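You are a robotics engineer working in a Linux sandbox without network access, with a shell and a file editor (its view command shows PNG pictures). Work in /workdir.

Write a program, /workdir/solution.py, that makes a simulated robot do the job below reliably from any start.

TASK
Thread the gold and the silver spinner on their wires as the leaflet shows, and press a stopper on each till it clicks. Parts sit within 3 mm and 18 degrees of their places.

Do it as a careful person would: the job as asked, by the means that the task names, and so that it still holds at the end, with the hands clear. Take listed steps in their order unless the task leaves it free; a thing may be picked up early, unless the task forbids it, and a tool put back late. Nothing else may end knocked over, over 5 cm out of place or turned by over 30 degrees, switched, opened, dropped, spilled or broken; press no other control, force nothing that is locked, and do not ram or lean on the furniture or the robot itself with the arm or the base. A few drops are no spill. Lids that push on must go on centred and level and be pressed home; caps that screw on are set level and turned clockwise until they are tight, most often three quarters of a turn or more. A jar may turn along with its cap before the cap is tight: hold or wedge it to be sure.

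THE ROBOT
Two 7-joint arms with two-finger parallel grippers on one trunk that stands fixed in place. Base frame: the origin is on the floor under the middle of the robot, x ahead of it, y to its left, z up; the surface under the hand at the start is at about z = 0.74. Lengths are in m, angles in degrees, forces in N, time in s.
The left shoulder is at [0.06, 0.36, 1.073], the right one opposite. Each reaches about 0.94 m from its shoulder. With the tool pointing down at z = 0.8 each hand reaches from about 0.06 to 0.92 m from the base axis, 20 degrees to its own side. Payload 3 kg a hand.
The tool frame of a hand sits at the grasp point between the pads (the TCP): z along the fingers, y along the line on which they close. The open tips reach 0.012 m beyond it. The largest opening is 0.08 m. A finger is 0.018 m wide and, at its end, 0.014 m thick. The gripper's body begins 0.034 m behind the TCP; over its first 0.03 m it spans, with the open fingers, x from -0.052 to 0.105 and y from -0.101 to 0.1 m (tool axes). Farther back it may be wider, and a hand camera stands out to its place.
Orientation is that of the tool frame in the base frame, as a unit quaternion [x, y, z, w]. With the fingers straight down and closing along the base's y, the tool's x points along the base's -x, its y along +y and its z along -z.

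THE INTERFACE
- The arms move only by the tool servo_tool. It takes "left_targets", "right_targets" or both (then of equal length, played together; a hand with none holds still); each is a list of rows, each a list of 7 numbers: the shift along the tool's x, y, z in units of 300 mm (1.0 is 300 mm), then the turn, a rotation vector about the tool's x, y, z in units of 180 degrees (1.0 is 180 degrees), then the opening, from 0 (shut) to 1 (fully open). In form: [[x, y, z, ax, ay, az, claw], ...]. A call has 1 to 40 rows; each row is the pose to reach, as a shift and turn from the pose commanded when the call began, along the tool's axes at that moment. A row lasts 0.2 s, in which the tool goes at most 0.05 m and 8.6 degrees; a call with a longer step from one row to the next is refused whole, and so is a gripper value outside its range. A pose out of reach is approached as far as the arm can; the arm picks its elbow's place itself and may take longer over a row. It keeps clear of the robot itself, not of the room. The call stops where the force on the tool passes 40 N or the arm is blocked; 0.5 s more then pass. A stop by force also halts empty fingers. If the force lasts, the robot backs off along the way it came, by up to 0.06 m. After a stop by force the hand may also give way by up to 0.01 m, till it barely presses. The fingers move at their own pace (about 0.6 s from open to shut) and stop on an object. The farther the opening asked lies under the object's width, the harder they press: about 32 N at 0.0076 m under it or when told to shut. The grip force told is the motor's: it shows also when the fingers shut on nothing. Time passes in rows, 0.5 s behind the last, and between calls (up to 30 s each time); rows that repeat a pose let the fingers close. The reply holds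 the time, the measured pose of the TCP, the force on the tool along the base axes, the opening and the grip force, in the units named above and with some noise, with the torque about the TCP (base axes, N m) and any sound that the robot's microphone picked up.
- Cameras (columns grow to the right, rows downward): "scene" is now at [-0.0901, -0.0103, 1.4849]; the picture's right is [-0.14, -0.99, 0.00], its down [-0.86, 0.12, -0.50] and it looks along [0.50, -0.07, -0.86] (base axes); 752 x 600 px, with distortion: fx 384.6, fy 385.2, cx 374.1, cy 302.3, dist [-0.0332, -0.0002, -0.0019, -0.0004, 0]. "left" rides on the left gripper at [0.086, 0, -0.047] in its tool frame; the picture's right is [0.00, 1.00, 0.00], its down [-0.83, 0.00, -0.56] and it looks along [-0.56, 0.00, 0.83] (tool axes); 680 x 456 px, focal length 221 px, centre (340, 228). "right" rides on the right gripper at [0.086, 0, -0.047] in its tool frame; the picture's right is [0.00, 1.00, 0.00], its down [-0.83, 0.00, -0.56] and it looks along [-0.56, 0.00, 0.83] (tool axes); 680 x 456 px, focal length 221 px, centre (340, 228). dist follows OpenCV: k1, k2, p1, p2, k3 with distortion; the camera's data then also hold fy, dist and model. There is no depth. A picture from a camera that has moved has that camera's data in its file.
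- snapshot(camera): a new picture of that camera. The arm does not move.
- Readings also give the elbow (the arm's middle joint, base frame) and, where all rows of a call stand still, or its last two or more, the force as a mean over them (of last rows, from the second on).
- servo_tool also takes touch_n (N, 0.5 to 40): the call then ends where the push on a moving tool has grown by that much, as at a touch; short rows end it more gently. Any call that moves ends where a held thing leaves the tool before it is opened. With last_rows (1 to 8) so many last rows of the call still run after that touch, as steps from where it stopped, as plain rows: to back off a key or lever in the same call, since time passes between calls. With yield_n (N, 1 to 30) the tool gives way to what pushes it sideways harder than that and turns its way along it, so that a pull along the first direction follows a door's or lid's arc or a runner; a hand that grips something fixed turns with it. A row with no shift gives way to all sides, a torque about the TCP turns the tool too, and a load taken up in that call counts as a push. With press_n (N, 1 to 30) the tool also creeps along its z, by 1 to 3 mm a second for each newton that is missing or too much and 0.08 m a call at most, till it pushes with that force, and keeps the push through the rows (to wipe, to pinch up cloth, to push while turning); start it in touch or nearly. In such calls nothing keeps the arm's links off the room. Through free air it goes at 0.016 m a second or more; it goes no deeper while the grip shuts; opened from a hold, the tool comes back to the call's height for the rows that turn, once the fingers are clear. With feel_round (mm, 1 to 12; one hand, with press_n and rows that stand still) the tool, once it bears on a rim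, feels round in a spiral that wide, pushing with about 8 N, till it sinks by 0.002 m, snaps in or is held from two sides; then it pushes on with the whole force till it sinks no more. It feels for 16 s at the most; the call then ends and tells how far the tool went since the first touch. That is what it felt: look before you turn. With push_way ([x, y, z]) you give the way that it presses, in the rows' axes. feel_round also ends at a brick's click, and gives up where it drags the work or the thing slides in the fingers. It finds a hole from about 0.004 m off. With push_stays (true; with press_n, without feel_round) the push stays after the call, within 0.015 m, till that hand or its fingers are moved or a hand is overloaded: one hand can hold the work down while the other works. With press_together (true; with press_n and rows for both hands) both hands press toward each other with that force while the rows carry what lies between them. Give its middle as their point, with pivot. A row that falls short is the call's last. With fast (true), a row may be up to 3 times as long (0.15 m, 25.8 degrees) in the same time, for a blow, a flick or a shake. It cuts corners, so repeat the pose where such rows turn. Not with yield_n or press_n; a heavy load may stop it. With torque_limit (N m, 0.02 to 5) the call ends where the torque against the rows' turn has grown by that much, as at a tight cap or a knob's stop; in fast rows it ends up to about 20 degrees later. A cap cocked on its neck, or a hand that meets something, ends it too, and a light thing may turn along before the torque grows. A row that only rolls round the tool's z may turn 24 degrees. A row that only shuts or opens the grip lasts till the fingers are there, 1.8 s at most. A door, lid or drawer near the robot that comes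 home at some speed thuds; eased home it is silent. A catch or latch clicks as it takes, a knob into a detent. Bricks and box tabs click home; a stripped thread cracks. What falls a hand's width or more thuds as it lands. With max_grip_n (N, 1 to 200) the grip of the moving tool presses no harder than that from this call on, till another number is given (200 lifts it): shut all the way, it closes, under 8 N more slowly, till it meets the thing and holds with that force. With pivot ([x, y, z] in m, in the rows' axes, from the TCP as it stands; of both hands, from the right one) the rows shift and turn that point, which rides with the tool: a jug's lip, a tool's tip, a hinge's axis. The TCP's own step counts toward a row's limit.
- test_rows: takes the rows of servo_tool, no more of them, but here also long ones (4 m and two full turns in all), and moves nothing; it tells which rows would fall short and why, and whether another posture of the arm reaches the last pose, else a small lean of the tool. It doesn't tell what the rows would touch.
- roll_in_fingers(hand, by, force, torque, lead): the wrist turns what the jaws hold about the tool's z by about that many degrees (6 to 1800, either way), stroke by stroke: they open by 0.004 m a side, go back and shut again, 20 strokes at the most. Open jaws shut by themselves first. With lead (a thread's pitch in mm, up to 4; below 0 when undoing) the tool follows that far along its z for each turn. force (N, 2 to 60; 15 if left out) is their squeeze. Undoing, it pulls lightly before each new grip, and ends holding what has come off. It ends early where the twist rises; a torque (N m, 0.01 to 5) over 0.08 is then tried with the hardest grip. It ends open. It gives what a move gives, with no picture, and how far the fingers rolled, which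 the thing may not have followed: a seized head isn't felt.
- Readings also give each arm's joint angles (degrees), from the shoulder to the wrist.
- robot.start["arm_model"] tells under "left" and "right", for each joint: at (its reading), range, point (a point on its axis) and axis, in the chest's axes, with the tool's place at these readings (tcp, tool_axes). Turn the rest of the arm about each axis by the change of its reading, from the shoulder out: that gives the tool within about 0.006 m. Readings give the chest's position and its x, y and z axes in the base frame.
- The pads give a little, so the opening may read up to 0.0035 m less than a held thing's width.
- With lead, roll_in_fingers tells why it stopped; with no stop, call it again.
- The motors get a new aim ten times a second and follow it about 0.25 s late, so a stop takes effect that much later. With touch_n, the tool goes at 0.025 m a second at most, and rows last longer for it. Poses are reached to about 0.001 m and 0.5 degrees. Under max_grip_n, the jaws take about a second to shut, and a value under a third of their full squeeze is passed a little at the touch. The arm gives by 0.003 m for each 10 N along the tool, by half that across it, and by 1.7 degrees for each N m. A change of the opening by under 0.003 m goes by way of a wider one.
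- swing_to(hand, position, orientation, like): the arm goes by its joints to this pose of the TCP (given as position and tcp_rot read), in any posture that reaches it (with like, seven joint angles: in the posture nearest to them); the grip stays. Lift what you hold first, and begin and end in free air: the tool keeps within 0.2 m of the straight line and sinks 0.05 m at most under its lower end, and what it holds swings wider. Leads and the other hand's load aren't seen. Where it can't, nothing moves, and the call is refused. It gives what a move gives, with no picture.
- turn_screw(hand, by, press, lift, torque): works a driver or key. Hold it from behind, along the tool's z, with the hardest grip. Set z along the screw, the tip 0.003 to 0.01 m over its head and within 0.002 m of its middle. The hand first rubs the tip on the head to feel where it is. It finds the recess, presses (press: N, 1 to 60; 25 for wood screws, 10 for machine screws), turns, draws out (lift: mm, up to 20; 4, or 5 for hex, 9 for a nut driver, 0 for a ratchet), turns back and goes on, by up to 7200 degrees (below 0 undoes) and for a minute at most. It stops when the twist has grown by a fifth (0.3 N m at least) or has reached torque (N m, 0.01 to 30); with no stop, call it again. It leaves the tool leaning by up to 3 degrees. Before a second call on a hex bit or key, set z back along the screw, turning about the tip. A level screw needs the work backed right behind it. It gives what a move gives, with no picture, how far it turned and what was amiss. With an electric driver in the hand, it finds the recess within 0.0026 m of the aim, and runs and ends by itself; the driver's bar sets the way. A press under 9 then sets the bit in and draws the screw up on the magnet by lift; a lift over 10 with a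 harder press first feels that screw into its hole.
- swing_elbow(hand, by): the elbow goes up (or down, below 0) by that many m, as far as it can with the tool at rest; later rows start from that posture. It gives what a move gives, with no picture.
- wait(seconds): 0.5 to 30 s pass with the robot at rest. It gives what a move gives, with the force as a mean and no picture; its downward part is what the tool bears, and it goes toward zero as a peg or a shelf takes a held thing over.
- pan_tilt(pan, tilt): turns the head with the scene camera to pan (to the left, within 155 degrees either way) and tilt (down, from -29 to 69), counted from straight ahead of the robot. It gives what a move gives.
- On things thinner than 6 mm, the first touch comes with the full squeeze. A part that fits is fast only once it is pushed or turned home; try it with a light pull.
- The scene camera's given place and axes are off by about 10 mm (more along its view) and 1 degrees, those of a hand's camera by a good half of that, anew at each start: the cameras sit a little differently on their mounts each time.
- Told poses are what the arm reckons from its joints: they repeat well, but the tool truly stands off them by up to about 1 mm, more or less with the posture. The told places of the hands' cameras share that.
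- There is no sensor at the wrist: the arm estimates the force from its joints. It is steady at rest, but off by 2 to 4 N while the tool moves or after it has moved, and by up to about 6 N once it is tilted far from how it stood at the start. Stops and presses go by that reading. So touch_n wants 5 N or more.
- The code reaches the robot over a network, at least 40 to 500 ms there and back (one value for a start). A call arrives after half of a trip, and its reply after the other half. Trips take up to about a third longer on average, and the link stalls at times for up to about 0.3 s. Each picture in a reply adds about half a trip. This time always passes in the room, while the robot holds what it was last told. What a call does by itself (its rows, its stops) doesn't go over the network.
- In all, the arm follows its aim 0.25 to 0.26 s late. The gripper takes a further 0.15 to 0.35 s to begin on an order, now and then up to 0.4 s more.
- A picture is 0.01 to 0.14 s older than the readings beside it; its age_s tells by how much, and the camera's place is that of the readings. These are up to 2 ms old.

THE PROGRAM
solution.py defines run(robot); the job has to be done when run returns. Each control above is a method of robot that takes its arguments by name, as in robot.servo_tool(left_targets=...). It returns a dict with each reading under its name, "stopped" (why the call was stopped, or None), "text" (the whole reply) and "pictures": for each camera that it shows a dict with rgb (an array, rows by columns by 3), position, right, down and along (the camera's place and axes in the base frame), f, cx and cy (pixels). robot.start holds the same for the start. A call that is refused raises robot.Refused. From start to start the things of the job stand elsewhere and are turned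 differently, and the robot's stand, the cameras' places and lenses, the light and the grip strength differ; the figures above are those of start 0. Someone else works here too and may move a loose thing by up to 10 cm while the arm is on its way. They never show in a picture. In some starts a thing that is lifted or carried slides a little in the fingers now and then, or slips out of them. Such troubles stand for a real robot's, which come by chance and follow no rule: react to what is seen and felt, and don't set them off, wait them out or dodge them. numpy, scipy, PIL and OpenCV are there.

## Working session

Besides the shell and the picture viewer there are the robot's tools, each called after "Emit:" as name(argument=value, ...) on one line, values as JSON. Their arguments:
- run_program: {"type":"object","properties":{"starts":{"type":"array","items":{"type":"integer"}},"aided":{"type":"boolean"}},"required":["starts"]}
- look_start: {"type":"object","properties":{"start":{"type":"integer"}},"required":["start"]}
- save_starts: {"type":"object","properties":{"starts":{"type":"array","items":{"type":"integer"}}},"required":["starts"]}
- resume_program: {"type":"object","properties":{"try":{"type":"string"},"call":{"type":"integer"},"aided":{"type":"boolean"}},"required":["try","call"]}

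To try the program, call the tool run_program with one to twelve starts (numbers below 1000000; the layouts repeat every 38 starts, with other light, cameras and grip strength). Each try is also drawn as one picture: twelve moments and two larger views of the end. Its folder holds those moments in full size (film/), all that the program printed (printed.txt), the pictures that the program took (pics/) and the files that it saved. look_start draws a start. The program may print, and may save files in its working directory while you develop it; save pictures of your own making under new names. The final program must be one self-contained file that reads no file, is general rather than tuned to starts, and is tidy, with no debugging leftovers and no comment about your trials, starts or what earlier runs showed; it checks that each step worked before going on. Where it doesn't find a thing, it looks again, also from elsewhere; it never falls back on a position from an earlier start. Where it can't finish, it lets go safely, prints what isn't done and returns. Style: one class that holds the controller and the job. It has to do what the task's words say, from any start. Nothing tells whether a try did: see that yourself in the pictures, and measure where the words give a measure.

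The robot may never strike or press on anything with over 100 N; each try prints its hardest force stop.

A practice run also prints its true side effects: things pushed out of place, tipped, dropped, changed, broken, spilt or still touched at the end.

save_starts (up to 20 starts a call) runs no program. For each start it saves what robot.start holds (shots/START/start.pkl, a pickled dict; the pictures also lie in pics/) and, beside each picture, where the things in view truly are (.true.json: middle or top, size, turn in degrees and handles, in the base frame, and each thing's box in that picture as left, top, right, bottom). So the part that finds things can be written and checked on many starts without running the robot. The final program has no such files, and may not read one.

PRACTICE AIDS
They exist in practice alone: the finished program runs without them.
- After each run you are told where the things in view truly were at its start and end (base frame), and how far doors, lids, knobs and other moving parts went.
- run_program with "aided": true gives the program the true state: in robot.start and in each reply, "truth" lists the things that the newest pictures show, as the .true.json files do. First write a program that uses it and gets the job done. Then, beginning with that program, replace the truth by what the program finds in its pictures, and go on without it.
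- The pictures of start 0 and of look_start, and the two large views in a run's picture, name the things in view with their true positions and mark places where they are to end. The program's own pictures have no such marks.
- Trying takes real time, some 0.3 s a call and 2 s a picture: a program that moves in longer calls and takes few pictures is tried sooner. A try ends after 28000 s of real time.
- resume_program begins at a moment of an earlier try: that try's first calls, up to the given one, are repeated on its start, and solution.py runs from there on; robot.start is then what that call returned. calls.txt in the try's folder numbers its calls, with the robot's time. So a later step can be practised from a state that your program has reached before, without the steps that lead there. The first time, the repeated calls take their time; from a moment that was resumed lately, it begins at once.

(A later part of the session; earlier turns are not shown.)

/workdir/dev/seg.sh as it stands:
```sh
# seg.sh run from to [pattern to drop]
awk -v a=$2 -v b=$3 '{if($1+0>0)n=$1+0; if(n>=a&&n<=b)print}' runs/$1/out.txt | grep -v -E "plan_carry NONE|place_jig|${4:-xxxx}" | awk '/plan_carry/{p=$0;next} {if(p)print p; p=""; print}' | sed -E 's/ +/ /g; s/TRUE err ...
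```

View /workdir/runs/028_start41/film/07_820s.png

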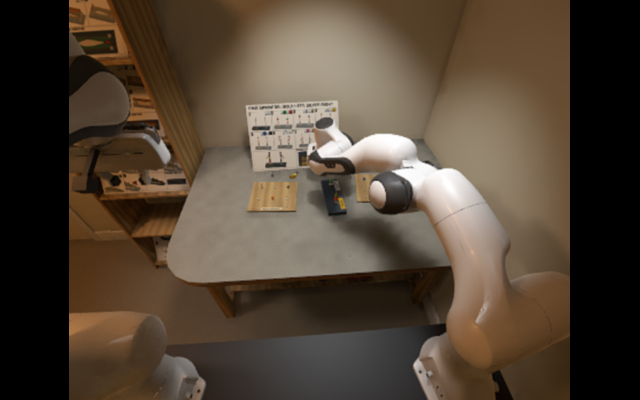

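```bash
cd /workdir && cat src/60_plan.py src/65_push.py
```

```text
# ---------------------------------------------------------------- planning grips
# A grip is the tool's pose in a part's frame. Costs have no unit: about 1 is a slight drawback.

UNFIT = 25.0
GAPS = {7 * MM: 0.0, 3 * MM: 1.5}
FINGER = np.vstack([grid([-9, 9], [0, 20], [12]) * MM, sparse(block((-9, 0, -34), (9, 20, 12), 2.6))])
UPPER_HAND = sparse(np.vstack([
    block((-22, -102, -125), (22, 102, -34), 10), block((-52, -18, -85), (-28, 18, -45), 10),
    block((70, -13, -87), (110, 13, -43), 10), block((25, -13, -95), (70, 13, -65), 10),
    block((-25, -100, -170), (25, 0, -130), 13), drum(47, -300, -100, 13)]))
FOREARM = sparse(np.vstack([block((-52, -125, -160), (52, 55, 0), 21), drum(52, -125, 55, 21)[:, [0, 2, 1]]]))


def fingers(inner, outer):
    """Points on the room that the fingers take up between two openings."""
    x, y, z = FINGER.T
    y = inner / 2 + y / (20 * MM) * ((outer - inner) / 2 + np.interp(z, [-34 * MM, 12 * MM], [28 * MM, 14 * MM]))
    return np.column_stack([x, y, z, x, -y, z]).reshape(-1, 3)


def wrist_of(hand, tools):
    """Frames in the wrist, with y along its hinge and z along the forearm, for the posture with the elbow up."""
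    along = tools[..., :3, 2]
    flange = place_of(tools) - 0.207 * along - shoulder(hand)
    wrist = 0.9 * flange
    for _ in range(3):
        reach, level = np.clip(length(wrist), 0.15, 0.719)[..., None], unit(np.cross(wrist, Z))
        dip = 12 * DEG + np.arccos((reach ** 2 + 0.393 ** 2 - 0.327 ** 2) / (2 * 0.393 * reach))
        forearm = np.cos(dip) * unit(wrist) + np.sin(dip) * np.cross(unit(wrist), level)
        straight = np.interp(dot(along, forearm), [0.6, 0.85], [0, 0.5])[..., None]
        offset = unit(np.cross(np.cross(along, forearm) + straight * level, along))
        wrist = flange - 0.088 * offset
    hinge = np.cross(along, offset)
    return pose(shoulder(hand) + wrist, np.stack([np.cross(hinge, forearm), hinge, forearm], -1))


def excess(value, easy, hard):
    """A cost that is 0 up to an easy value and 4 at a hard one."""
    return 4 * np.maximum((value - easy) / (hard - easy), 0) ** 2


def strain(hand, tools):
    """The cost of the postures that tool poses take."""
    wrists = wrist_of(hand, tools)
    out, hinge = place_of(wrists) - shoulder(hand), wrists[..., :3, 1]
    roll = np.arctan2(dot(hinge, tools[..., :3, 0]), dot(hinge, tools[..., :3, 1])) / DEG
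    twist = np.abs((roll - 45 * SIDE[hand]) % 360 - 180)
    return (sum(excess(length(out), *span) for span in ((0.35, 0.27), (0.5, 1.1), (0.695, 0.717), (0.717, 0.72)))
            + excess(twist, 45, 400) + excess(twist, 125, 152)
            + excess(angle_between(hinge, np.cross(out, Z)), 70 * DEG, 125 * DEG)
            + excess(angle_between(wrists[..., :3, 2], tools[..., :3, 2]), 35 * DEG, -25 * DEG)
            + excess(-SIDE[hand] * np.arctan2(out[..., 1], out[..., 0]), 40 * DEG, 65 * DEG))


def crowding(hand, tools, jaws, reliefs, count=None):
    """The cost of how near the hand comes to things, or a lower bound on it from so many points of each piece."""
    tips, upper = apply(tools, jaws[:count]), apply(tools, UPPER_HAND[:count])
    under_arm = headroom(reliefs[14], apply(wrist_of(hand, tools), FOREARM[:count]))
    return (excess(headroom(reliefs[1], tips), 1.6 * MM, 0.4 * MM)
            + np.minimum(excess(headroom(reliefs[3], tips), 0.5 * MM, -MM), 3)
            + excess(headroom(reliefs[6], upper), 5 * MM, 2 * MM)
            + np.minimum(excess(headroom(reliefs[14], upper), 10 * MM, 0), 2)
            + excess(under_arm, 20 * MM, 5 * MM) + excess(under_arm, 5 * MM, 2.5 * MM))


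def worst(costs):
    """For each of some options, the highest cost along its path."""
    return costs.max(tuple(range(1, costs.ndim)))


def best_stance(hand, tools, costs, width, reliefs, limit=UNFIT):
    """The cheapest of some tool poses, or paths, with the jaws about a part of that width; None if all pass the limit."""
    best = None
    for gap, gap_cost in GAPS.items():
        jaws, some = fingers(width - MM, width + 2 * gap), np.flatnonzero(costs + gap_cost < limit)
        if not len(some):
            break
        bounds = costs[some] + gap_cost + worst(crowding(hand, tools[some], jaws, reliefs, 60))
        for bound, index in sorted(zip(bounds, some)):
            if bound >= limit:
                break
            cost = costs[index] + gap_cost + crowding(hand, tools[index], jaws, reliefs).max()
            if cost < limit:
                limit = cost
                best = Record(hand=hand, cost=cost, index=index, tool=tools[index], opening=width + 2 * gap)
    return best


def best_sweep(tips, costs, width, reliefs, aversion):
    """The best plan to take the fingertips of either hand along one of some paths, with the tool at any lean; or None."""
    leans = square(32, 8)
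    paths = np.vstack(pose(place_of(tips), rotation(leans * DEG)[:, None, None] @ turn_of(tips)) @ pose(-12 * MM * Z))
    costs = np.add.outer(length(leans) / 8, costs).ravel()
    stances = [best_stance(hand, paths, costs + worst(strain(hand, paths) + aversion(hand, paths)), width, reliefs)
               for hand in SIDE]
    best = min(filter(None, stances), key=lambda stance: stance.cost, default=None)
    return best and Record(hand=best.hand, path=best.tool, pick=altered(best, tool=best.tool[0]), place=Record(tool=best.tool[-1]))


def bumps(hand, tools, opening, relief):
    """How many points of the hand, its load and the forearm come too near to the relief at these tool poses."""
    body = np.vstack([UPPER_HAND, block((-30, -15 - opening / 2 / MM, 0), (30, 15 + opening / 2 / MM, 40), 15)])
    return sum(np.count_nonzero(clearances(relief, points) < 15 * MM)
               for points in (apply(tools, body), apply(wrist_of(hand, tools), FOREARM)))


def plan_route(hand, start, goal, opening, relief):
    """Waypoints from one tool pose to another: straight up, across as high as need be, and straight down."""
    routes = []
    for detour, level in itertools.product(([], [own_side(hand, *HOME)]), spaced(min(start[2, 3], goal[2, 3]), 1.1, 0.025)):
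        first, last = (shifted(end, max(level - end[2, 3], 0) * Z) for end in (start, goal))
        stops = [first, *(pose(place_of(via), turn_of(end)) for via in detour for end in (first, last)), last]
        across = np.vstack([way(hand, one, other, 0.015) for one, other in itertools.pairwise(stops)])
        routes.append((bumps(hand, across, opening, relief), stops + [goal]))
        if routes[-1][0] == 0:
            break
    return min(routes, key=lambda route: route[0])[1]


def hold(poses, width, spins=(0,), waist=0.0, leaf=np.empty((0, 3))):
    """A way to hold a part: the poses that it can be taken to have, its width between the pads, and the
    tool's possible spins about them."""
    return Record(poses=np.reshape(poses, (-1, 4, 4)), width=width, spins=spins, waist=waist, leaf=leaf)


def both_ways(most, step):
    return np.add.outer([0, 180], spaced(-most, most, step)).ravel()


def spun_round(frame):
    """A frame turned about its z in even steps, beginning with its y level."""
    return frame @ pose(turn=spun(np.arctan2(frame[2, 1], frame[2, 0]) / DEG + np.arange(0, 360, 15)))


def true_hold(sighting):
    """The hold across the bore, which threading needs."""
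    sort, frames = sighting.sort, spun_round(sighting.pose)
    if sort.family == "blade":
        return hold(sighting.pose, 2 * sort.radius, both_ways(40, 10), leaf=sort.leaf)
    if sort.family == "bead":
        frames = np.vstack([frames, frames @ pose(turn=FINGERS_DOWN)])
    return hold(frames, 2 * sort.radius, waist=sort.waist)


def rough_holds(sighting):
    """Holds that are only good for laying a part elsewhere; their poses are about upright, whatever the part's is."""
    sort, frame = sighting.sort, true_hold(sighting).poses[0]
    middle = pose(apply(frame, sort.waist * Z), spun(yaw_of(frame)))
    if sort.family == "blade":
        middle = pose(place_of(frame), rotation(np.arctan2(frame[1, 0], frame[0, 0]) * Z))
        return [hold(rolled, 2 * sort.radius + 2 * MM, both_ways(40, 10), leaf=apply(inverse(rolled) @ frame, sort.leaf))
                for rolled in middle @ pose(MM * Z, rotation(np.outer([0, -13, 13], DEG * X)))]
    if sort.family == "body" and abs(frame[2, 2]) < 0.7:
        return [hold(middle, 2 * sort.radius + 2 * MM, both_ways(40, 10))]
    return [hold(spun_round(middle), 2 * min(sort.extent, sort.radius + 3 * MM))]


def leaf_hold(blade):
    """A rough hold across a blade's leaf, at the height of its lower edge."""
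    edges = apply(blade.pose, LEAF_WAIST + np.outer([-0.5, 0.5], LEAF_WIDTH * Y))
    return hold(pose([*edges.mean(0)[:2], edges[:, 2].min()], spun(yaw_of(blade.pose))), LEAF_WIDTH, both_ways(20, 5))


def righting_tilt(part):
    """The degrees by which to tilt a roughly held part, so that it comes to lie better than it did."""
    if nearest_rest(part.sort, part.pose)[0] < 2:
        return 0
    return 90 if part.sort.family == "stopper" else -35


def pinches(leaf, grip):
    x, y, z = apply(inverse(grip), leaf).T
    return np.any((np.abs(x) < 9.5 * MM) & (z < 12.5 * MM) & (np.abs(y) > 3.5 * MM))


def lean_of(tools):
    return angle_between(tools[..., :3, 2], -Z) / DEG


def plan_carry(holds, reliefs, goal, aversion, limit=5):
    """The best hand and grip to bring a part from among the reliefs to one of a goal's poses, or None.

    A goal has poses, their costs and its own reliefs; aversion(hand, tools) gives further costs.
    """
    offsets = grid(spaced(-6, 6, 1.5), [0], spaced(3, 9, 1))
    offset_costs = (offsets[:, 0] / 4) ** 2 + ((offsets[:, 2] - 4) / 3.5) ** 2
    best = None
    for held, hand in itertools.product(holds, sorted(SIDE, key=lambda hand: -SIDE[hand] * holds[0].poses[0, 1, 3])):
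        spin, pitch = grid(held.spins, spaced(-100, 100, 10)).T
        grips = pose(held.waist * Z, attitude(spin, pitch))
        grip_costs = np.add.outer(6 * np.sin(spin * DEG) ** 2, offset_costs)
        picks, places = held.poses @ grips[:, None], goal.poses @ grips[:, None]
        pick_costs = (strain(hand, picks) + aversion(hand, picks) + excess(lean_of(picks), 42, 55)
                      + excess(np.abs(picks[..., 2, 1]), 0, 0.4))
        place_costs = strain(hand, places) + aversion(hand, places) + excess(lean_of(places), 0, 110) + goal.costs
        bounds = grip_costs[..., None] + (pick_costs + place_costs.min(1)[:, None])[:, None]
        options = np.argwhere(bounds < limit)
        tools = picks[options[:, 0], options[:, 2]] @ pose(-offsets[options[:, 1]] * MM)
        jaws = fingers(held.width - MM, held.width + 2 * min(GAPS))
        bounds = bounds[tuple(options.T)] + crowding(hand, tools, jaws, reliefs, 20)
        for n in np.argsort(bounds):
            g, k, p = options[n]
            grip, spare = grips[g] @ pose(-offsets[k] * MM), limit - grip_costs[g, k]
            if bounds[n] >= 0.9 * limit:
                break
            if pinches(held.leaf, grip):
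                continue
            pick = best_stance(hand, tools[[n]], pick_costs[g, [p]], held.width, reliefs, spare - place_costs[g].min())
            place = pick and best_stance(hand, goal.poses @ grip, place_costs[g], held.width, goal.reliefs,
                                         spare - pick.cost)
            if place:
                limit = grip_costs[g, k] + pick.cost + place.cost
                best = Record(hand=hand, grip=grip, width=held.width, pick=pick, place=place, cost=limit)
    return best if best or limit == UNFIT else plan_carry(holds, reliefs, goal, aversion, UNFIT)


def wire_goal(jig, wire, step, reliefs):
    """Where a part may be let go on its wire. A blade had best point outward at once."""
    sort, seat = STEPS[step][wire], seat_height(step)
    lowest = max(seat + 1.5 * MM, WIRE_TIP - 26 * MM)
    heights = [seat] if sort.family == "stopper" else np.arange(lowest, WIRE_TIP - sort.half, 4 * MM)[:4]
    height, spin = grid(heights, np.arange(-165, 181, 15)).T
    costs = (height - height[0]) / (12 * MM) + (sort.family == "blade") * (spin != 0) * (5 + np.abs(spin) / 60)
    return Record(poses=on_wire(jig, wire, height, spin), costs=costs, reliefs=reliefs, heights=height, spins=spin)


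def plan_swing(hub, spin, reliefs, aversion):
    """A plan to swing a blade that is so many degrees from its pose at a hub back toward it, as far as one sweep can."""
    forks = pose(FORK + np.outer([0, 0, 3, 3], MM * Z), attitude([0, 180, 0, 180]))
    for most in (90, 45, 20):
        aim = spin - np.clip(spin, -most, most)
        arc = hub @ pose(turn=spun(spaced(spin, aim - FORK_LAG * np.sign(spin), 5)))
        if plan := best_sweep(arc @ forks[:, None], [0, 0, 2, 2], FORK_WIDTH, reliefs, aversion):
            return altered(plan, spin=aim)
    return None


def table_goal(bench, reliefs, near, height, tilt):
    """Poses at that height and tilt over a free patch of the table, in easy reach and not far from a place."""
    room = cv2.distanceTransform(np.uint8(reliefs[1] == 0), cv2.DIST_L2, 5) * MM
    spots = grid(spaced(max(0.42, bench.table[0, 3] - 0.3), 0.68, 0.01), spaced(-0.35, 0.25, 0.01), [TABLE + height])
    spot = spots[np.argmax(np.minimum(room[cells(spots)], 0.08) - 0.05 * length(spots - near))]
    return Record(poses=pose(spot, spun(np.arange(0, 360, 15)) @ rotation(tilt * DEG * Y)), costs=0, reliefs=reliefs)


# ---------------------------------------------------------------- planning pushes
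# A stroke is a straight and level path of the tool on which a fingertip skims the ground toward a part.

PUSHING = (6 * MM, 78 * MM)  # the openings at which the fingers push together and singly
# The spans of a stroke's figures: the tool's yaw, pitch and roll, which finger leads, the heading,
# how far beside and before the part it begins (in shares of the part's size) and its length.
STROKE_SPANS = np.array([(-30, 390), (-45, 45), (-15, 15), (-1, 1), (-30, 390), (-1, 1), (0.3, 1), (0.03, 0.13)])
JIG_LEEWAY = 44 * MM  # how far the jig may be slid from where it stands
FINGER_CORE = np.array([(-5, -3.5, -200), (5, 3.5, 10)]) * MM  # a box that lies 4 mm under the skin of a finger


def rested(part, frames, ground):
    """The poses in which a part comes to rest after it was pushed to these."""
    sort, rest = part.sort, part.sort.rests[nearest_rest(part.sort, part.pose)[0]]
    yaws = yaw_of(turn_of(frames @ inverse(part.pose) @ true_hold(part).poses[0]) @ yawed_rolled_tilted(rest).T)
    return rest_poses(sort, apply(frames, sort.middle), rest + np.outer(yaws, X), ground)


def awkwardness(sort, frames, reliefs):
    """About what it would cost to pick a part up, for each of some poses that differ in place and yaw alone."""
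    part = Record(sort=sort, pose=frames[0])
    held = true_hold(part)
    spin, pitch, offset = grid(both_ways(25, 25) if len(held.leaf) else [0], spaced(-105, 105, 15), [-4, 4]).T
    grips = pose(held.waist * Z, attitude(spin, pitch)) @ pose((np.outer(offset, X) - 8.5 * Z) * MM)
    grips = inverse(part.pose) @ held.poses[::2, None] @ grips
    costs = 12 * np.sin(spin * DEG) ** 2 + excess(lean_of(part.pose @ grips), 42, 55)
    usable = (costs < 6) & ~np.array([[pinches(held.leaf, grip) for grip in row] for row in grips])
    tools, jaws, least = frames[:, None] @ grips[usable], fingers(held.width, held.width + 2 * min(GAPS)), np.inf
    for hand in SIDE:
        postures = costs[usable] + strain(hand, tools)
        likely = np.arange(len(tools))[:, None], np.argsort(postures + crowding(hand, tools, jaws, reliefs, 16))[:, :5]
        least = np.minimum(least, np.min(postures[likely] + crowding(hand, tools[likely], jaws, reliefs, 300), 1, initial=1e6))
    return least


def pushed(part, paths, opening, friction):
    """For each of some strokes, the poses through which it slides a part, given the friction at the finger."""
    frames, stride = [np.tile(part.pose, (len(paths), 1, 1))], place_of(paths[:, -1] - paths[:, 0]) / 80
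    for count in range(80):
        tools, points = shifted(paths[:, 0], count * stride), apply(frames[-1], part.sort.outside)
        away = apply(inverse(tools), points)
        away[..., 1] -= np.sign(away[..., 1]) * (opening / 2 + 7 * MM)
        away -= np.clip(away, *FINGER_CORE)
        contact, middle = (np.arange(len(paths)), length(away).argmin(1)), apply(frames[-1], part.sort.middle)
        normal = unit(np.einsum("nij,nj->ni", turn_of(tools), away[contact]) * [1, 1, 0] + 0.01 * stride)
        sideways, lever = np.cross(Z, normal), np.cross(Z, points[contact] - middle) / part.sort.footing
        sticking = stride - lever * (dot(lever, stride) / (1 + dot(lever, lever)))[:, None]
        slant = np.clip(dot(sticking, sideways) / np.maximum(dot(sticking, normal), 1e-9), -friction, friction)
        force = normal + slant[:, None] * sideways
        depth = np.clip(4 * MM - length(away[contact]), 0, 1.5 * length(stride))
        shift = force * (depth / np.maximum(1 + dot(lever, force) * dot(lever, normal), 0.5))[:, None]
        turn = rotation(np.outer(dot(lever, shift) / part.sort.footing, Z))
        frames.append(pose(middle + shift, turn) @ pose(-middle) @ frames[-1])
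    return np.stack(frames[::5], 1)


def strokes_for(figures, part, opening, relief):
    """The strokes that rows of figures describe, and which of them begin clear of the part and low enough to meet it."""
    yaw, pitch, roll, side, heading, aside, before, distance = figures.T
    ahead, turns = spun(heading) @ X, attitude(yaw, pitch) @ rotation(np.outer(roll * DEG, X))
    starts = (middle_of(part) + part.sort.extent * aside[:, None] * np.cross(Z, ahead)
              - (part.sort.extent + 22 * MM) * before[:, None] * ahead)
    tools = pose(starts, turns) @ pose(np.outer(np.sign(side), (opening / 2 + 7 * MM) * Y) - 12 * MM * Z)
    paths = shifted(tools[:, None], np.linspace(0, distance[:, None] * ahead, 13, axis=1))
    jaws, cloud = fingers(opening, opening), cloud_of(part)
    tips = apply(paths, jaws[jaws[:, 2] > 11 * MM][:16])
    lifts = 1.6 * MM - headroom(relief, tips).min(1)
    paths[..., 2, 3] += lifts[:, None]
    clear = headroom(heaped(relief, [cloud + circle(4 * MM, 12)[:, None] + 4 * MM * Z]), apply(paths[:, 0], jaws[:300])) > 0
    return paths, clear & (tips[..., 2].min((1, 2)) + lifts < cloud[:, 2].max() - 6 * MM)


def rate_strokes(hand, opening, paths, costs, part, reliefs):
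    """The full costs of the likelier strokes, which tell above all how hard it is to grip the part afterward."""
    jaws, ends = fingers(opening, opening), paths[:, [0, -1]]
    costs = costs + worst(strain(hand, ends) + lean_of(ends) / 20)
    some = np.flatnonzero(costs < 12)
    some = some[costs[some] + worst(crowding(hand, ends[some], jaws, reliefs, 250)) < 12][:200]
    totals = np.full(len(paths), np.inf)
    totals[some] = [costs[index] + crowding(hand, paths[index], jaws, reliefs).max() for index in some]
    for sway, friction in ((2 * MM, 0.2), (-2 * MM, 0.2), (0, 1.0))[:3 * len(some)]:
        astray = sway * np.cross(Z, unit(place_of(paths[some, -1:] - paths[some, :1])))
        frames = pushed(part, shifted(paths[some], astray), opening, friction)
        jams = np.count_nonzero(clearances(reliefs[1], apply(frames, part.sort.outside)) < -2.5 * MM, axis=-1)
        idle = length(apply(frames[:, -1], part.sort.outside) - apply(part.pose, part.sort.outside)).max(1) < 10 * MM
        grip_costs = awkwardness(part.sort, rested(part, frames[:, -1], reliefs[1]), reliefs)
        totals[some] += (jams.max(1) - jams[:, 0] + UNFIT * idle + 4 * np.log1p(grip_costs)) / 3
    return totals


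def plan_push(part, reliefs, favourites, aversion):
    """A stroke that pushes a part to where it is easier to grip, or None. Its figures join the favourites.

    Strokes are drawn by lot, and then again and again ever closer round the best ones.
    """
    def best_of(figures, hand, opening):
        paths, usable = strokes_for(figures, part, opening, reliefs[3])
        costs = rate_strokes(hand, opening, paths, np.where(usable, aversion(hand, paths[:, 0]), np.inf), part, reliefs)
        best = np.argsort(costs)[:12]
        pick = Record(tool=paths[best[0], 0], opening=opening, cost=(costs[best[0]] + 20 * opening) / 3)
        return Record(hand=hand, pick=pick, place=Record(tool=paths[best[0], -1]), figures=figures[best])

    def near(figures, spread, count):
        return np.vstack([figures, np.clip(lots.normal(np.tile(figures, (count, 1)), spread * (high - low)), low, high)])

    lots, (low, high) = np.random.default_rng(len(favourites)), STROKE_SPANS.T
    drawn = np.vstack([*(near(figures, 0.01, 15) for figures in favourites[-3:]), lots.uniform(low, high, (15000, len(low)))])
    plans = [best_of(drawn, hand, opening) for hand in SIDE for opening in PUSHING]
    for spread, count in ((0.08, 2), (0.05, 1), (0.025, 1)):
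        plans.sort(key=lambda plan: plan.pick.cost)
        plans = [best_of(near(plan.figures, spread, 150), plan.hand, plan.pick.opening) for plan in plans[:count]]
    favourites.append(plans[0].figures[:1])
    return plans[0] if plans[0].pick.cost < UNFIT / 2 else None


def plan_shove(holds, goal, jig, slid, reliefs_after, aversion):
    """A plan to push the jig along by one end until its wires let the arm carry a part off to a goal; or None.

    The jig has been slid so far already, and reliefs_after(slide) gives the reliefs for a further slide.
    """
    def costs_at_end(hand, tools):
        ends = shifted(tools, slide * jig[:3, 0])
        return aversion(hand, tools) + strain(hand, ends) + crowding(hand, ends, fingers(0, WIDE), after, 300)

    before, plans = reliefs_after(0), []
    for slide in spaced(-JIG_LEEWAY, JIG_LEEWAY, 8 * MM) - slid:
        heading, after = jig @ pose(turn=spun(180 * (slide < 0))), reliefs_after(slide)
        track = apply(heading, block((104, -38, 1), (104 + abs(slide) / MM, 38, 1), 2))
        tips = heading @ pose(np.array([-115, 0, 13]) * MM, attitude([0, 180]))
        carry = abs(slide) > 8 * MM and headroom(before[1], track) > 0 and plan_carry(holds, after, goal, aversion, UNFIT)
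        if plan := carry and best_sweep(tips[:, None], [0, 0], 30 * MM, before, costs_at_end):
            plan.pick.cost, plan.slide = (plan.pick.cost + carry.pick.cost) / 3, slide
            plan.place.tool = shifted(plan.pick.tool, (abs(slide) + 6 * MM) * heading[:3, 0])
            plans.append(plan)
    return min(plans, key=lambda plan: plan.pick.cost, default=None)
```

```bash
cd /workdir && cat src/40_arm.py src/52_relief.py
```

```text
# ---------------------------------------------------------------- the arms

SIDE = {"left": 1, "right": -1}
FINGERS_DOWN = np.diag([-1.0, 1.0, -1.0])
WIDE = 0.05  # an opening at which the fingers are out of the camera's way
EASY_POSTURE = [0, -20, 0, 130, 0, 70, 0]  # joint angles in degrees, with the elbow over the shoulder
# Tool poses of the left hand: x, y, z, yaw, pitch.
PARK, HOME = (0.36, 0.36, 1.17, 0, 0), (0.5, 0.2, 1.1, 0, 10)
SURVEY = [HOME, (0.5, 0.32, 0.96, 0, 0), (0.68, 0.33, 0.93, -80, 25), (0.7, 0.3, 0.93, -10, 10),
          (0.68, 0.15, 0.94, -60, -10), (0.7, 0.08, 0.93, 0, 15), (0.55, 0.12, 0.94, 50, 0), (0.5, 0.12, 0.96, 0, 10)]


def attitude(yaw, pitch=0.0):
    """A tool turn, from degrees. At yaw 0 the camera is on the robot's side; pitch turns its gaze downward."""
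    return rotation(np.multiply.outer(yaw, Z * DEG)) @ FINGERS_DOWN @ rotation(np.multiply.outer(pitch, Y * DEG))


def own_side(hand, x, y, z, yaw, pitch):
    """A tool pose given for the left hand, mirrored for the right one."""
    return pose([x, SIDE[hand] * y, z], attitude(SIDE[hand] * yaw, pitch))


def shoulder(hand):
    return np.array([0.06, 0.36 * SIDE[hand], 1.073])


def lean_and_yaw(hand, tool):
    """The tool's lean from straight down (a rotation vector), and its yaw within the wrist's range."""
    along = tool[:3, 2]
    lean = unit(np.cross(-Z, along)) * angle_between(-Z, along)
    across = rotation(-lean) @ tool[:3, 1]
    out = place_of(tool) - shoulder(hand)
    middle = np.arctan2(out[1], out[0]) - SIDE[hand] * 45 * DEG
    return lean, middle + (np.arctan2(-across[0], across[1]) - middle + np.pi) % (2 * np.pi) - np.pi


def way(hand, start, goal, step=0.045):
    """Evenly spaced tool poses after start up to goal, turning the way that the wrist can go."""
    (lean0, yaw0), (lean1, yaw1) = lean_and_yaw(hand, start), lean_and_yaw(hand, goal)
    count = max(1, np.linalg.norm(place_of(goal) - place_of(start)) / step,
                (np.linalg.norm(lean1 - lean0) + abs(yaw1 - yaw0)) / (8.3 * DEG))
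    share = np.linspace(0, 1, 1 + int(np.ceil(count)))[1:, None]
    return pose(place_of(start) + share * (place_of(goal) - place_of(start)),
                rotation(lean0 + share * (lean1 - lean0)) @ rotation((yaw0 + share * (yaw1 - yaw0)) * Z) @ FINGERS_DOWN)


def rows_for(start, poses, opening):
    """The rows that lead through poses; their turns keep growing past half a turn."""
    steps = inverse(start) @ poses
    turns = rotation_vector(turn_of(steps))
    for earlier, turn in itertools.pairwise(turns):
        if length(turn - earlier) > np.pi:
            turn -= 2 * np.pi * unit(turn)
    return np.column_stack([place_of(steps) / 0.3, turns / np.pi, np.full(len(steps), opening / 0.08)]).tolist()


# ---------------------------------------------------------------- the bench as a relief
# A relief holds, for each square millimetre of the floor plan, how many millimetres things rise over the table.

RELIEF_ORIGIN, RELIEF_SIZE, WALL = np.array([0.0, -0.9]), (1300, 1800), 255
PIN, COLLAR = turned([(1.3, 0), (0, 0)]), turned([(4, 15), (0, 15)])


def cells(points):
    index = np.clip(np.rint((points[..., :2] - RELIEF_ORIGIN) / MM).astype(np.int32), 0, np.subtract(RELIEF_SIZE, 1))
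    return index[..., 0], index[..., 1]


def heaped(relief, clouds):
    """The relief with clouds of points heaped on it."""
    relief = relief.copy()
    for points in clouds:
        np.maximum.at(relief, cells(points), np.uint8(np.clip(np.rint((points[..., 2] - TABLE) / MM), 0, WALL)))
    return relief


def clearances(relief, points):
    level = relief[cells(points)]
    return points[..., 2] - TABLE - np.where(level == WALL, 1.0, level * MM)


def headroom(relief, points):
    """How far the lowest of some points is over the relief."""
    return clearances(relief, points).min(-1)


def peg_tops(bench):
    return np.vstack([apply(board, PEGS * [mirror, 1, 1] * MM) for board, mirror in zip(bench.boards, (-1, 1))])


def ground_of(bench):
    """The relief of all that a part can lie on; beside and behind the table it is walled."""
    relief = np.full(RELIEF_SIZE, WALL, np.uint8)
    corners = apply(bench.table, [(-1.2, -0.6, 0), (0.4, -0.6, 0), (0.4, 0.6, 0), (-1.2, 0.6, 0)])
    cv2.fillConvexPoly(relief, np.transpose(cells(corners)[::-1]).astype(np.int32), 0)
    sheet = block((-212, 0, 0), (212, 0, 320), 0.7) @ np.array([X, Y, LEAFLET_UP])
    return heaped(relief, [apply(bench.leaflet, sheet), apply(bench.jig, block((-100, -37.5, 25), (100, 37.5, 25), 0.7)),
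                           apply(np.array(bench.boards), block((-100, -90, 9), (100, 90, 9), 0.7)),
                           COLLAR + peg_tops(bench)[:, None] * [1, 1, 0] + TABLE * Z])


def with_jig(bench, jig):
    return altered(bench, jig=jig, ground=ground_of(altered(bench, jig=jig)))


def obstacles(bench, clouds, wires=(0, 1)):
    """Reliefs of the bench with its pegs, wires and further clouds, widened by each of the hand's margins."""
    tops = peg_tops(bench)[:, None]
    posts = tops[tops[:, 0, 2] > TABLE + 50 * MM] + turned([(3.5, -14), (0, -14)])
    chucks = [apply(on_wire(bench.jig, wire, CHUCK_TOP), turned([(9.5, 0), (0, 0)])) for wire in (0, 1)]
    tips = [apply(on_wire(bench.jig, wire, WIRE_TIP), PIN) for wire in wires]
    relief = heaped(bench.ground, [PIN + tops, posts, *chucks, *tips, *clouds])
    return {margin: cv2.dilate(relief, cv2.getStructuringElement(cv2.MORPH_ELLIPSE, (2 * margin + 1,) * 2))
            for margin in (1, 3, 6, 14)}
```

```bash
cd /workdir && W=200 sh dev/seg.sh 028_start43 735 1040 "fit_jig|sight_in_hand" | head -120
```

```text
 736 1219 choose_plan shove 16.2 (17s)
 740 1242 sight 0.46/0.46 b0.00 [874. 58.2 747.2] t90 y-128 E [-2. 2.2 1.2] t90 y143 
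 743 1247 sight 0.45/0.39 b0.00 [874. 58.2 747.1] t90 y-122 E [-2. 2.2 1.1] t90 y143 
 746 1251 sight 0.46/0.44 b0.00 [874.1 58.1 747.1] t90 y-121 E [-1.9 2.1 1.1] t90 y143 
 746 1251 plan_push l c23.8 o78 lean33 by [-49.5 -13.1] -> [852.1 44.6 747.1] t90 y-43 (14s)
 748 1251 plan_carry l c8.5(5.2,0.7) p30>30 w17 o[-3. 9.] 
 748 1251 plan_shove l c18.8 lean24 slide 19 (4s)
 750 1251 choose_plan shove 16.3 (19s)
 754 1276 ! row 8 (left hand): F changed by as much as was asked None [720.8 115.2 763.8] [0.2, -2.4, 3.5]
 760 1286 ===== grey stopper
 760 1286 plan_push l c16.8 o78 lean31 by [-49.8 11. ] -> [838.6 58.5 747.1] t90 y-37 (14s)
 762 1286 choose_plan push 14.1 (14s)
 764 1306 sight 0.28/0.28 b0.00 [875.9 55.9 745.9] t90 y-125 E [-0.1 -0.1 -0.1] t90 y143 
 767 1309 sight 0.31/0.33 b0.00 [875.8 56. 746. ] t90 y-120 E [-0.2 -0. -0. ] t90 y143 
 775 1321 sight 0.36/0.42 b0.00 [875.8 56. 746. ] t90 y-116 E [-0.2 -0. -0. ] t90 y143 
 780 1329 sight 0.32/0.27 b0.02 [875.9 55.9 746. ] t90 y-110 E [-0.1 -0.1 -0. ] t90 y143 
 785 1339 sight 0.37/0.45 b0.05 [876. 56. 746.] t90 y-117 E [-0. -0. -0.] t90 y143 
 790 1347 sight 0.32/0.13 b0.04 [876.1 55.9 745.9] t90 y-118 E [ 0.1 -0.1 -0.1] t90 y143 
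 790 1347 plan_push l c18.0 o78 lean37 by [-52.4 16.5] -> [841.9 64.8 745.9] t90 y-25 (12s)
 792 1347 plan_carry l c9.8(4.7,0.9) p40>40 w17 o[-6. 9.] 
 792 1347 plan_shove l c13.8 lean25 slide 28 
 794 1347 choose_plan push 14.5 (15s)
 797 1366 sight 0.31/0.20 b0.04 [876. 55.9 745.9] t90 y-118 E [ 0. -0.1 -0.1] t90 y143 
 801 1371 ! row 5 (left hand): the arm was blocked (forearm on something out None [903.1 100. 791.5] [-0.5, -0.4, 0.4]
Setback: the left hand didn't arrive (stopped in row 5 (left hand): the arm was blocked (forearm on something outside); the commanded pose is now the measured one).
 803 1376 ===== grey stopper
 803 1376 plan_push l c22.6 o78 lean30 by [-53.5 3.6] -> [841.1 54.4 745.9] t90 y-30 (14s)
 805 1376 plan_carry l c9.6(4.5,0.8) p40>40 w17 o[-6. 9.] 
 805 1376 plan_shove l c13.7 lean25 slide 28 
 807 1376 choose_plan push 16.0 (17s)
 811 1398 sight 0.38/0.38 b0.00 [875.5 56.2 745.9] t90 y-129 E [-0.5 0.2 -0.1] t90 y143 
 814 1401 sight 0.34/0.26 b0.00 [875.5 56.3 745.9] t90 y59 E [-0.5 0.3 -0.1] t90 y143 
 816 1403 ! row 4 (left hand): the arm was blocked (forearm on something out None [894.5 104.3 790.9] [-0.1, -0.8, 0.0]
Setback: the left hand didn't arrive (stopped in row 4 (left hand): the arm was blocked (forearm on something outside); the commanded pose is now the measured one).
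 818 1408 ===== grey stopper
 818 1408 plan_push l c29.3 o78 lean34 by [29.9 2.6] -> [888. 58. 745.9] t90 y81 (17s)
 820 1408 plan_carry l c11.9(6.8,0.8) p40>40 w17 o[-6. 9.] 
 820 1408 plan_shove l c16.0 lean25 slide 28 
 822 1408 choose_plan shove 17.3 (20s)
 826 1436 sight 0.43/0.43 b0.00 [876.1 56.6 746.2] t90 y-126 E [0.1 0.6 0.2] t90 y143 
 829 1440 sight 0.45/0.43 b0.00 [875.7 57.1 746.2] t90 y-122 E [-0.3 1.1 0.2] t90 y143 
 832 1444 sight 0.44/0.39 b0.00 [875. 57.5 746.5] t90 y-136 E [-1. 1.5 0.5] t90 y143 
 837 1453 sight 0.28/0.18 b0.00 [877.3 54.1 746.5] t0 y-0 E [ 1.3 -1.9 0.5] t90 y143 
 837 1453 plan_push l c26.5 o78 lean38 by [28.8 8.5] -> [895.3 57.1 746.5] t0 y-25 (20s)
 839 1453 plan_carry l c15.4(12.0,0.8) p40>40 w17 o[-3. 9.] 
 839 1453 plan_shove l c21.1 lean25 slide 28 (3s)
 841 1453 choose_plan push 17.3 (23s)
 844 1481 sight 0.36/0.24 b0.00 [876.4 56. 746. ] t90 y-141 E [ 0.4 -0. 0. ] t90 y143 
 846 1484 sight 0.35/0.23 b0.00 [876.2 56.1 746.1] t90 y-133 E [0.2 0.1 0.1] t90 y143 
 849 1487 sight 0.35/0.33 b0.00 [876.2 56.2 746.1] t90 y-132 E [0.2 0.2 0.1] t90 y143 
 849 1487 plan_push l c29.2 o78 lean34 by [29.7 4.5] -> [889.2 57.4 746.1] t90 y-126 (15s)
 851 1487 plan_carry l c11.3(6.2,0.8) p40>40 w17 o[-6. 9.] 
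 851 1487 plan_shove l c15.3 lean25 slide 28 (3s)
 853 1487 choose_plan shove 17.1 (19s)
 857 1516 sight 0.37/0.43 b0.00 [876.2 56.2 746.1] t90 y-132 E [0.2 0.2 0.1] t90 y143 
 860 1520 sight 0.39/0.50 b0.00 [876.2 56.2 746.1] t90 y-125 E [0.2 0.2 0.1] t90 y143 
 863 1524 sight 0.39/0.29 b0.00 [876.2 56.3 746.2] t90 y-132 E [0.2 0.3 0.2] t90 y143 
 863 1524 plan_push l c29.5 o78 lean35 by [29.5 5.4] -> [889.4 57.6 746.2] t90 y-132 (17s)
 865 1524 plan_carry l c11.5(7.0,1.0) p40>40 w17 o[-6. 8.] 
 865 1524 plan_shove l c15.7 lean25 slide 28 
 867 1524 choose_plan shove 17.2 (20s)
 877 1562 ===== grey stopper
 877 1562 plan_carry l c11.3(6.8,1.0) p40>40 w17 o[-6. 8.] 
 879 1562 choose_plan lay 10.8 
 881 1568 sight 0.32/0.32 b0.00 [876.1 56.1 745.9] t90 y56 E [ 0.1 0.1 -0.1] t90 y143 
 884 1571 sight 0.18/0.14 b0.00 [878.2 54.2 746.6] t0 y0 E [ 2.2 -1.8 0.6] t90 y143 
Setback: the grey stopper isn't where it was seen.
 886 1575 ===== grey stopper
 898 1595 find_parts 0 of 1 (5s)
 938 1666 find_parts 1 of 1 (20s)
 938 1666 plan_carry l c18.5(13.1,1.1) p30>30 w17 o[-6. 9.] 
 942 1691 plan_push l c28.3 o78 lean32 by [ 2.2 36.1] -> [883.1 74.5 745.4] t90 y167 (19s)
 944 1691 plan_shove NONE 
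 944 1691 choose_plan lay 17.1 (22s)
 947 1721 sight 0.26/0.26 b0.00 [876.4 56. 745.9] t90 y-133 E [ 0.4 -0. -0.1] t90 y143 
 950 1724 sight 0.19/0.17 b0.00 [877.5 55.2 746.6] t0 y0 E [ 1.5 -0.8 0.6] t90 y143 
Setback: the grey stopper isn't where it was seen.
 952 1728 ===== grey stopper
 964 1748 find_parts 0 of 1 (7s)
 998 1812 find_parts 1 of 1 (27s)
 998 1812 plan_push l c27.9 o78 lean30 by [ 0.6 36.9] -> [881.3 76.4 745.3] t90 y163 (22s)
1002 1845 plan_shove NONE (3s)
1002 1845 choose_plan push 17.8 (26s)
1005 1856 sight 0.34/0.34 b0.00 [876.3 56.2 746.5] t0 y-0 E [0.3 0.2 0.5] t90 y143 
1008 1860 sight 0.32/0.27 b0.00 [875.3 55.5 746. ] t90 y-40 E [-0.7 -0.5 -0. ] t90 y143 
1011 1863 sight 0.32/0.33 b0.00 [875.9 56.2 745.9] t90 y-121 E [-0.1 0.2 -0.1] t90 y143 
1017 1874 sight 0.38/0.47 b-0.00 [876. 56.2 745.9] t90 y-116 E [-0. 0.2 -0.1] t90 y143 
1022 1882 sight 0.35/0.28 b0.19 [875.9 56.1 745.9] t90 y-121 E [-0.1 0.1 -0.1] t90 y143 
1027 1891 sight 0.38/0.43 b0.19 [876. 56.2 745.9] t90 y-116 E [-0. 0.2 -0.1] t90 y143 
1032 1900 sight 0.34/0.11 b0.19 [876. 56.2 745.9] t90 y-122 E [ 0. 0.2 -0.1] t90 y143 
Setback: the grey stopper isn't where it was seen.
1034 1905 ===== grey stopper
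```

```bash
cd /workdir && W=200 sh dev/seg.sh 028_start44 712 880 xxx | head -70; echo; echo; W=200 sh dev/seg.sh 028_start53 925 1045 "fit_jig|sight_in_hand" | head -50
```

```text
 716 1172 fit_jig True 0.56 [622. 10.5 740. ] t0 y103 
 716 1172 sight_on_wire gold blade 0.57 dz-0.1 [634.2 -43.2 856.5] t8 y-76 E [ 0.2 0. -0. ] t9 y-77 
 716 1172 sight_on_wire orange bead 0.66 dz-0.6 [634.1 -43. 866.7] t0 y-77 E [ 0.1 -0. -0.3] t7 y84 
 716 1172 ===== pink bead
 716 1172 plan_carry r c2.8(1.0,0.9) p0>0 w12 o[1.5 7. ] (4s)
 722 1185 sight -0.34/-0.34 b0.05 [ 683.1 -253.5 754.3] t24 y-0 E [ 3.1 -7.5 -5.7] t0 y-86 
Setback: the pink bead isn't where it was seen.
 724 1190 ===== pink bead
 734 1202 find_parts 3 of 1 grey:0.41 grey:0.38 pink:0.30 
 734 1202 plan_carry r c11.8(6.3,1.9) p-15>50 w12 o[6. 8.] 
 739 1210 sight 0.48/0.48 b0.79 [ 684.4 -243.7 754.2] t0 y0 E [ 4.4 2.3 -5.8] t0 y-86 
 742 1213 sight 0.39/0.48 b1.46 [ 685. -243.6 755.5] t0 y0 E [ 5. 2.4 -4.5] t0 y-86 
 745 1217 sight 0.33/0.13 b1.36 [ 684.8 -243.6 755.9] t0 y-0 E [ 4.8 2.4 -4.1] t0 y-86 
 745 1217 plan_carry r c1.5(0.5,0.3) p0>0 w12 o[-0. 7.] 
 750 1222 sight 0.28/0.06 b1.19 [ 685. -243.6 755.8] t0 y0 E [ 5. 2.4 -4.2] t0 y-86 
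Setback: the pink bead isn't where it was seen.
 752 1226 ===== pink bead
 762 1238 find_parts 2 of 1 grey:0.41 grey:0.38 
 801 1303 find_parts 3 of 3 grey:0.41 grey:0.34 (18s)
 801 1303 plan_carry r c2.7(0.9,0.9) p0>0 w12 o[1.5 7. ] 
 807 1329 sight 0.46/0.46 b0.67 [ 681.3 -242.1 754.3] t0 y0 E [ 1.3 3.9 -5.7] t0 y-86 
 810 1332 sight 0.51/0.58 b1.42 [ 681.8 -241.5 754.7] t0 y0 E [ 1.8 4.5 -5.3] t0 y-86 
 813 1335 sight 0.41/0.17 b1.20 [ 681.7 -241.7 755.1] t0 y-0 E [ 1.7 4.3 -4.9] t0 y-86 
 813 1335 plan_carry r c1.6(0.1,0.2) p0>0 w12 o[-0. 8.] 
 819 1342 set_jaws width 10.2 F[ 1.1 -0.4 -0.2] 
 825 1350 fit_jig True 0.65 [622.5 10.9 740. ] t0 y103 
 827 1352 sight_in_hand 0.15 moved [-0.6 0. -0.8] turned [ 0. -0. 0.] E [-5.2 -0.1 4.2] t0 y-92 
 827 1352 sight_in_hand 0.38 moved [-1.7 0. -2.5] turned [ 0. -0. 0.] E [-6.3 -0.1 2.6] t0 y-92 
 827 1352 sight_in_hand 0.40 moved [-1.1 0. -1.6] turned [ 0. 20. -0.] E [-5.8 -0.1 3.4] t0 y-92 
 827 1352 fit_jig True 0.64 [622.7 10.7 740. ] t0 y103 
 833 1361 creep True 894.0:0/0 892.9:-1/1 890.3:-2/1 888.4:-2/1 886.5:0/2
 841 1373 fit_jig True 0.60 [623. 10.8 740. ] t0 y103 
 841 1373 sight_on_wire silver blade 0.63 dz-0.3 [610.9 64.5 856.3] t8 y108 E [ 0.4 0.2 -0.1] t9 y107 
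 841 1373 sight_on_wire pink bead -0.07 dz-1.8 [610.9 64.5 865.5] t0 y103 E [ 13.9 141.5 119.5] t121 y-107 
 847 1384 fit_jig True 0.80 [622.4 10.3 740. ] t0 y103 
 847 1384 sight_on_wire silver blade 0.55 dz0.7 [610.4 63.9 857.3] t8 y106 E [ 0.2 -0.3 0.8] t9 y107 
 847 1384 sight_on_wire pink bead -0.04 dz-5.6 [610.7 63.8 861.7] t0 y103 E [ 13.7 140.8 115.7] t121 y-107 
 852 1393 fit_jig True 0.55 [623. 10.8 740. ] t0 y103 
 852 1393 sight_on_wire silver blade 0.40 dz1.0 [610.7 64.7 857.6] t9 y104 E [1.1 0.3 0.9] t9 y107 
 852 1393 sight_on_wire pink bead 0.03 dz-6.8 [610.9 64.4 860.5] t0 y103 E [ 13.9 141.4 114.5] t121 y-107 
 857 1401 fit_jig True 0.79 [622.7 10.6 740. ] t0 y103 
 857 1401 sight_on_wire silver blade 0.37 dz0.5 [610.7 64.3 857.1] t10 y109 E [ 0.1 -0.6 0.3] t9 y107 
 857 1401 sight_on_wire pink bead -0.03 dz1.7 [610.8 64.4 869. ] t0 y103 E [ 13.8 141.4 123. ] t121 y-107 
Setback: the pink bead isn't on its wire.
 859 1405 ===== pink bead
 873 1420 find_parts 3 of 1 grey:0.41 grey:0.34 
 873 1420 plan_push NONE (24s)
 873 1420 plan_carry r c9.8(5.8,0.5) p0>0 w12 o[6. 8.] 
 873 1420 plan_shove NONE (5s)
Setback: there is no way to grip the pink bead.
 875 1454 ===== pink bead


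 925 1944 creep True 897.0:0/0 895.2:0/2 893.1:-0/2 891.5:1/4 889.6:-2/1
 933 1958 sight_on_wire silver blade 0.48 dz0.4 [ 809. -167. 857.] t8 y-31 E [ 0.5 -0.7 0.5] t9 y-31 
 933 1958 sight_on_wire pink bead 0.55 dz-0.1 [ 809.1 -166.9 867.2] t0 y-26 E [ 1.1 -0.9 0.2] t9 y-83 
 933 1958 ===== grey stopper
 933 1958 plan_push NONE (21s)
 933 1958 plan_shove NONE (68s)
Setback: there is no way to grip the grey stopper.
 935 1992 ===== grey stopper
 944 2007 find_parts 2 of 1 grey:0.39 grey:0.36 (3s)
 944 2007 plan_carry r c2.2(0.9,0.5) p0>0 w12 o[-0. 7.] 
 951 2021 sight 0.43/0.43 b0.00 [760.7 -27.2 746.7] t0 y0 E [ 0.7 -0.2 0.7] t0 y-100 
 953 2024 sight 0.46/0.47 b0.00 [760.9 -27.3 747. ] t0 y-0 E [ 0.9 -0.3 1. ] t0 y-100 
 956 2028 sight 0.49/0.49 b0.00 [760.8 -27.2 746.6] t0 y0 E [ 0.8 -0.2 0.6] t0 y-100 
 956 2028 plan_carry r c1.4(0.5,0.2) p0>0 w12 o[-0. 7.] 
 962 2037 set_jaws width 10.8 F[-0.5 0.2 1.5] 
 976 2058 creep True 896.4:0/0 894.3:-0/1 892.4:-1/1 890.5:-1/1
 978 2059 ! snap [ 710.6 -118. 888.9] [-0.7, 0.2, 2.3]
 978 2060 creep False 889.8:0/0 888.9:0/0
 985 2071 sight_on_wire gold blade 0.51 dz-0.3 [ 710.4 -117.8 856.3] t9 y155 E [ 0.4 -1. -0.2] t9 y154 
 985 2071 sight_on_wire grey stopper 0.49 dz0.9 [ 710.4 -117.7 881.4] t0 y154 E [ 0.4 -0.7 0.4] t0 y-96 
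 985 2071 ===== grey stopper
 985 2071 plan_carry r c3.8(0.7,0.6) p-20>-20 w12 o[3. 9.] 
 991 2079 sight 0.33/0.33 b0.00 [ 863.4 -519.1 746.5] t0 y0 E [ 0.4 -0.1 0.5] t0 y58 
 994 2083 sight 0.39/0.39 b0.00 [ 863.4 -519.2 746.6] t0 y0 E [ 0.4 -0.2 0.6] t0 y58 
 997 2087 sight 0.41/0.42 b0.00 [ 863.2 -519.2 746.8] t0 y0 E [ 0.2 -0.2 0.8] t0 y58 
 997 2087 plan_carry r c3.1(0.5,0.4) p-20>-20 w12 o[1.5 9. ] 
1003 2095 set_jaws width 10.8 F[-0.6 -0.7 1.7] 
1019 2120 creep True 899.5:0/0 897.0:-1/1 895.1:-0/1 893.8:-0/1
1024 2125 ! snap [ 807.4 -166.4 888.7] [0.1, -1.5, 2.2]
1024 2127 creep False 892.8:0/0 891.9:-0/0 890.6:0/1 890.0:1/0 888.7:1/1
1031 2138 sight_on_wire silver blade 0.50 dz0.3 [ 809.2 -167. 856.9] t9 y-32 E [ 0.7 -0.8 0.4] t9 y-31 
1031 2138 sight_on_wire grey stopper 0.46 dz1.2 [ 809.2 -166.9 881.7] t0 y-26 E [ 1.2 -0.9 0.7] t0 y67 
1035 2143 sight_on_wire silver blade 0.49 dz0.7 [ 809.1 -167.4 857.3] t9 y-32 E [ 0.6 -1.3 0.8] t9 y-31 
1035 2143 sight_on_wire grey stopper 0.52 dz1.5 [ 809.2 -167.4 882. ] t0 y-26 E [ 1.2 -1.4 1. ] t0 y67 
1040 2151 sight_on_wire gold blade 0.54 dz-0.6 [ 710.8 -117.9 856. ] t8 y154 E [ 0.8 -1. -0.5] t9 y154 
1040 2151 sight_on_wire grey stopper 0.47 dz1.0 [ 710.7 -117.7 881.5] t0 y154 E [ 0.7 -0.7 0.5] t0 y-96 
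1042 2157 END cpu 939 [7, 7]
```

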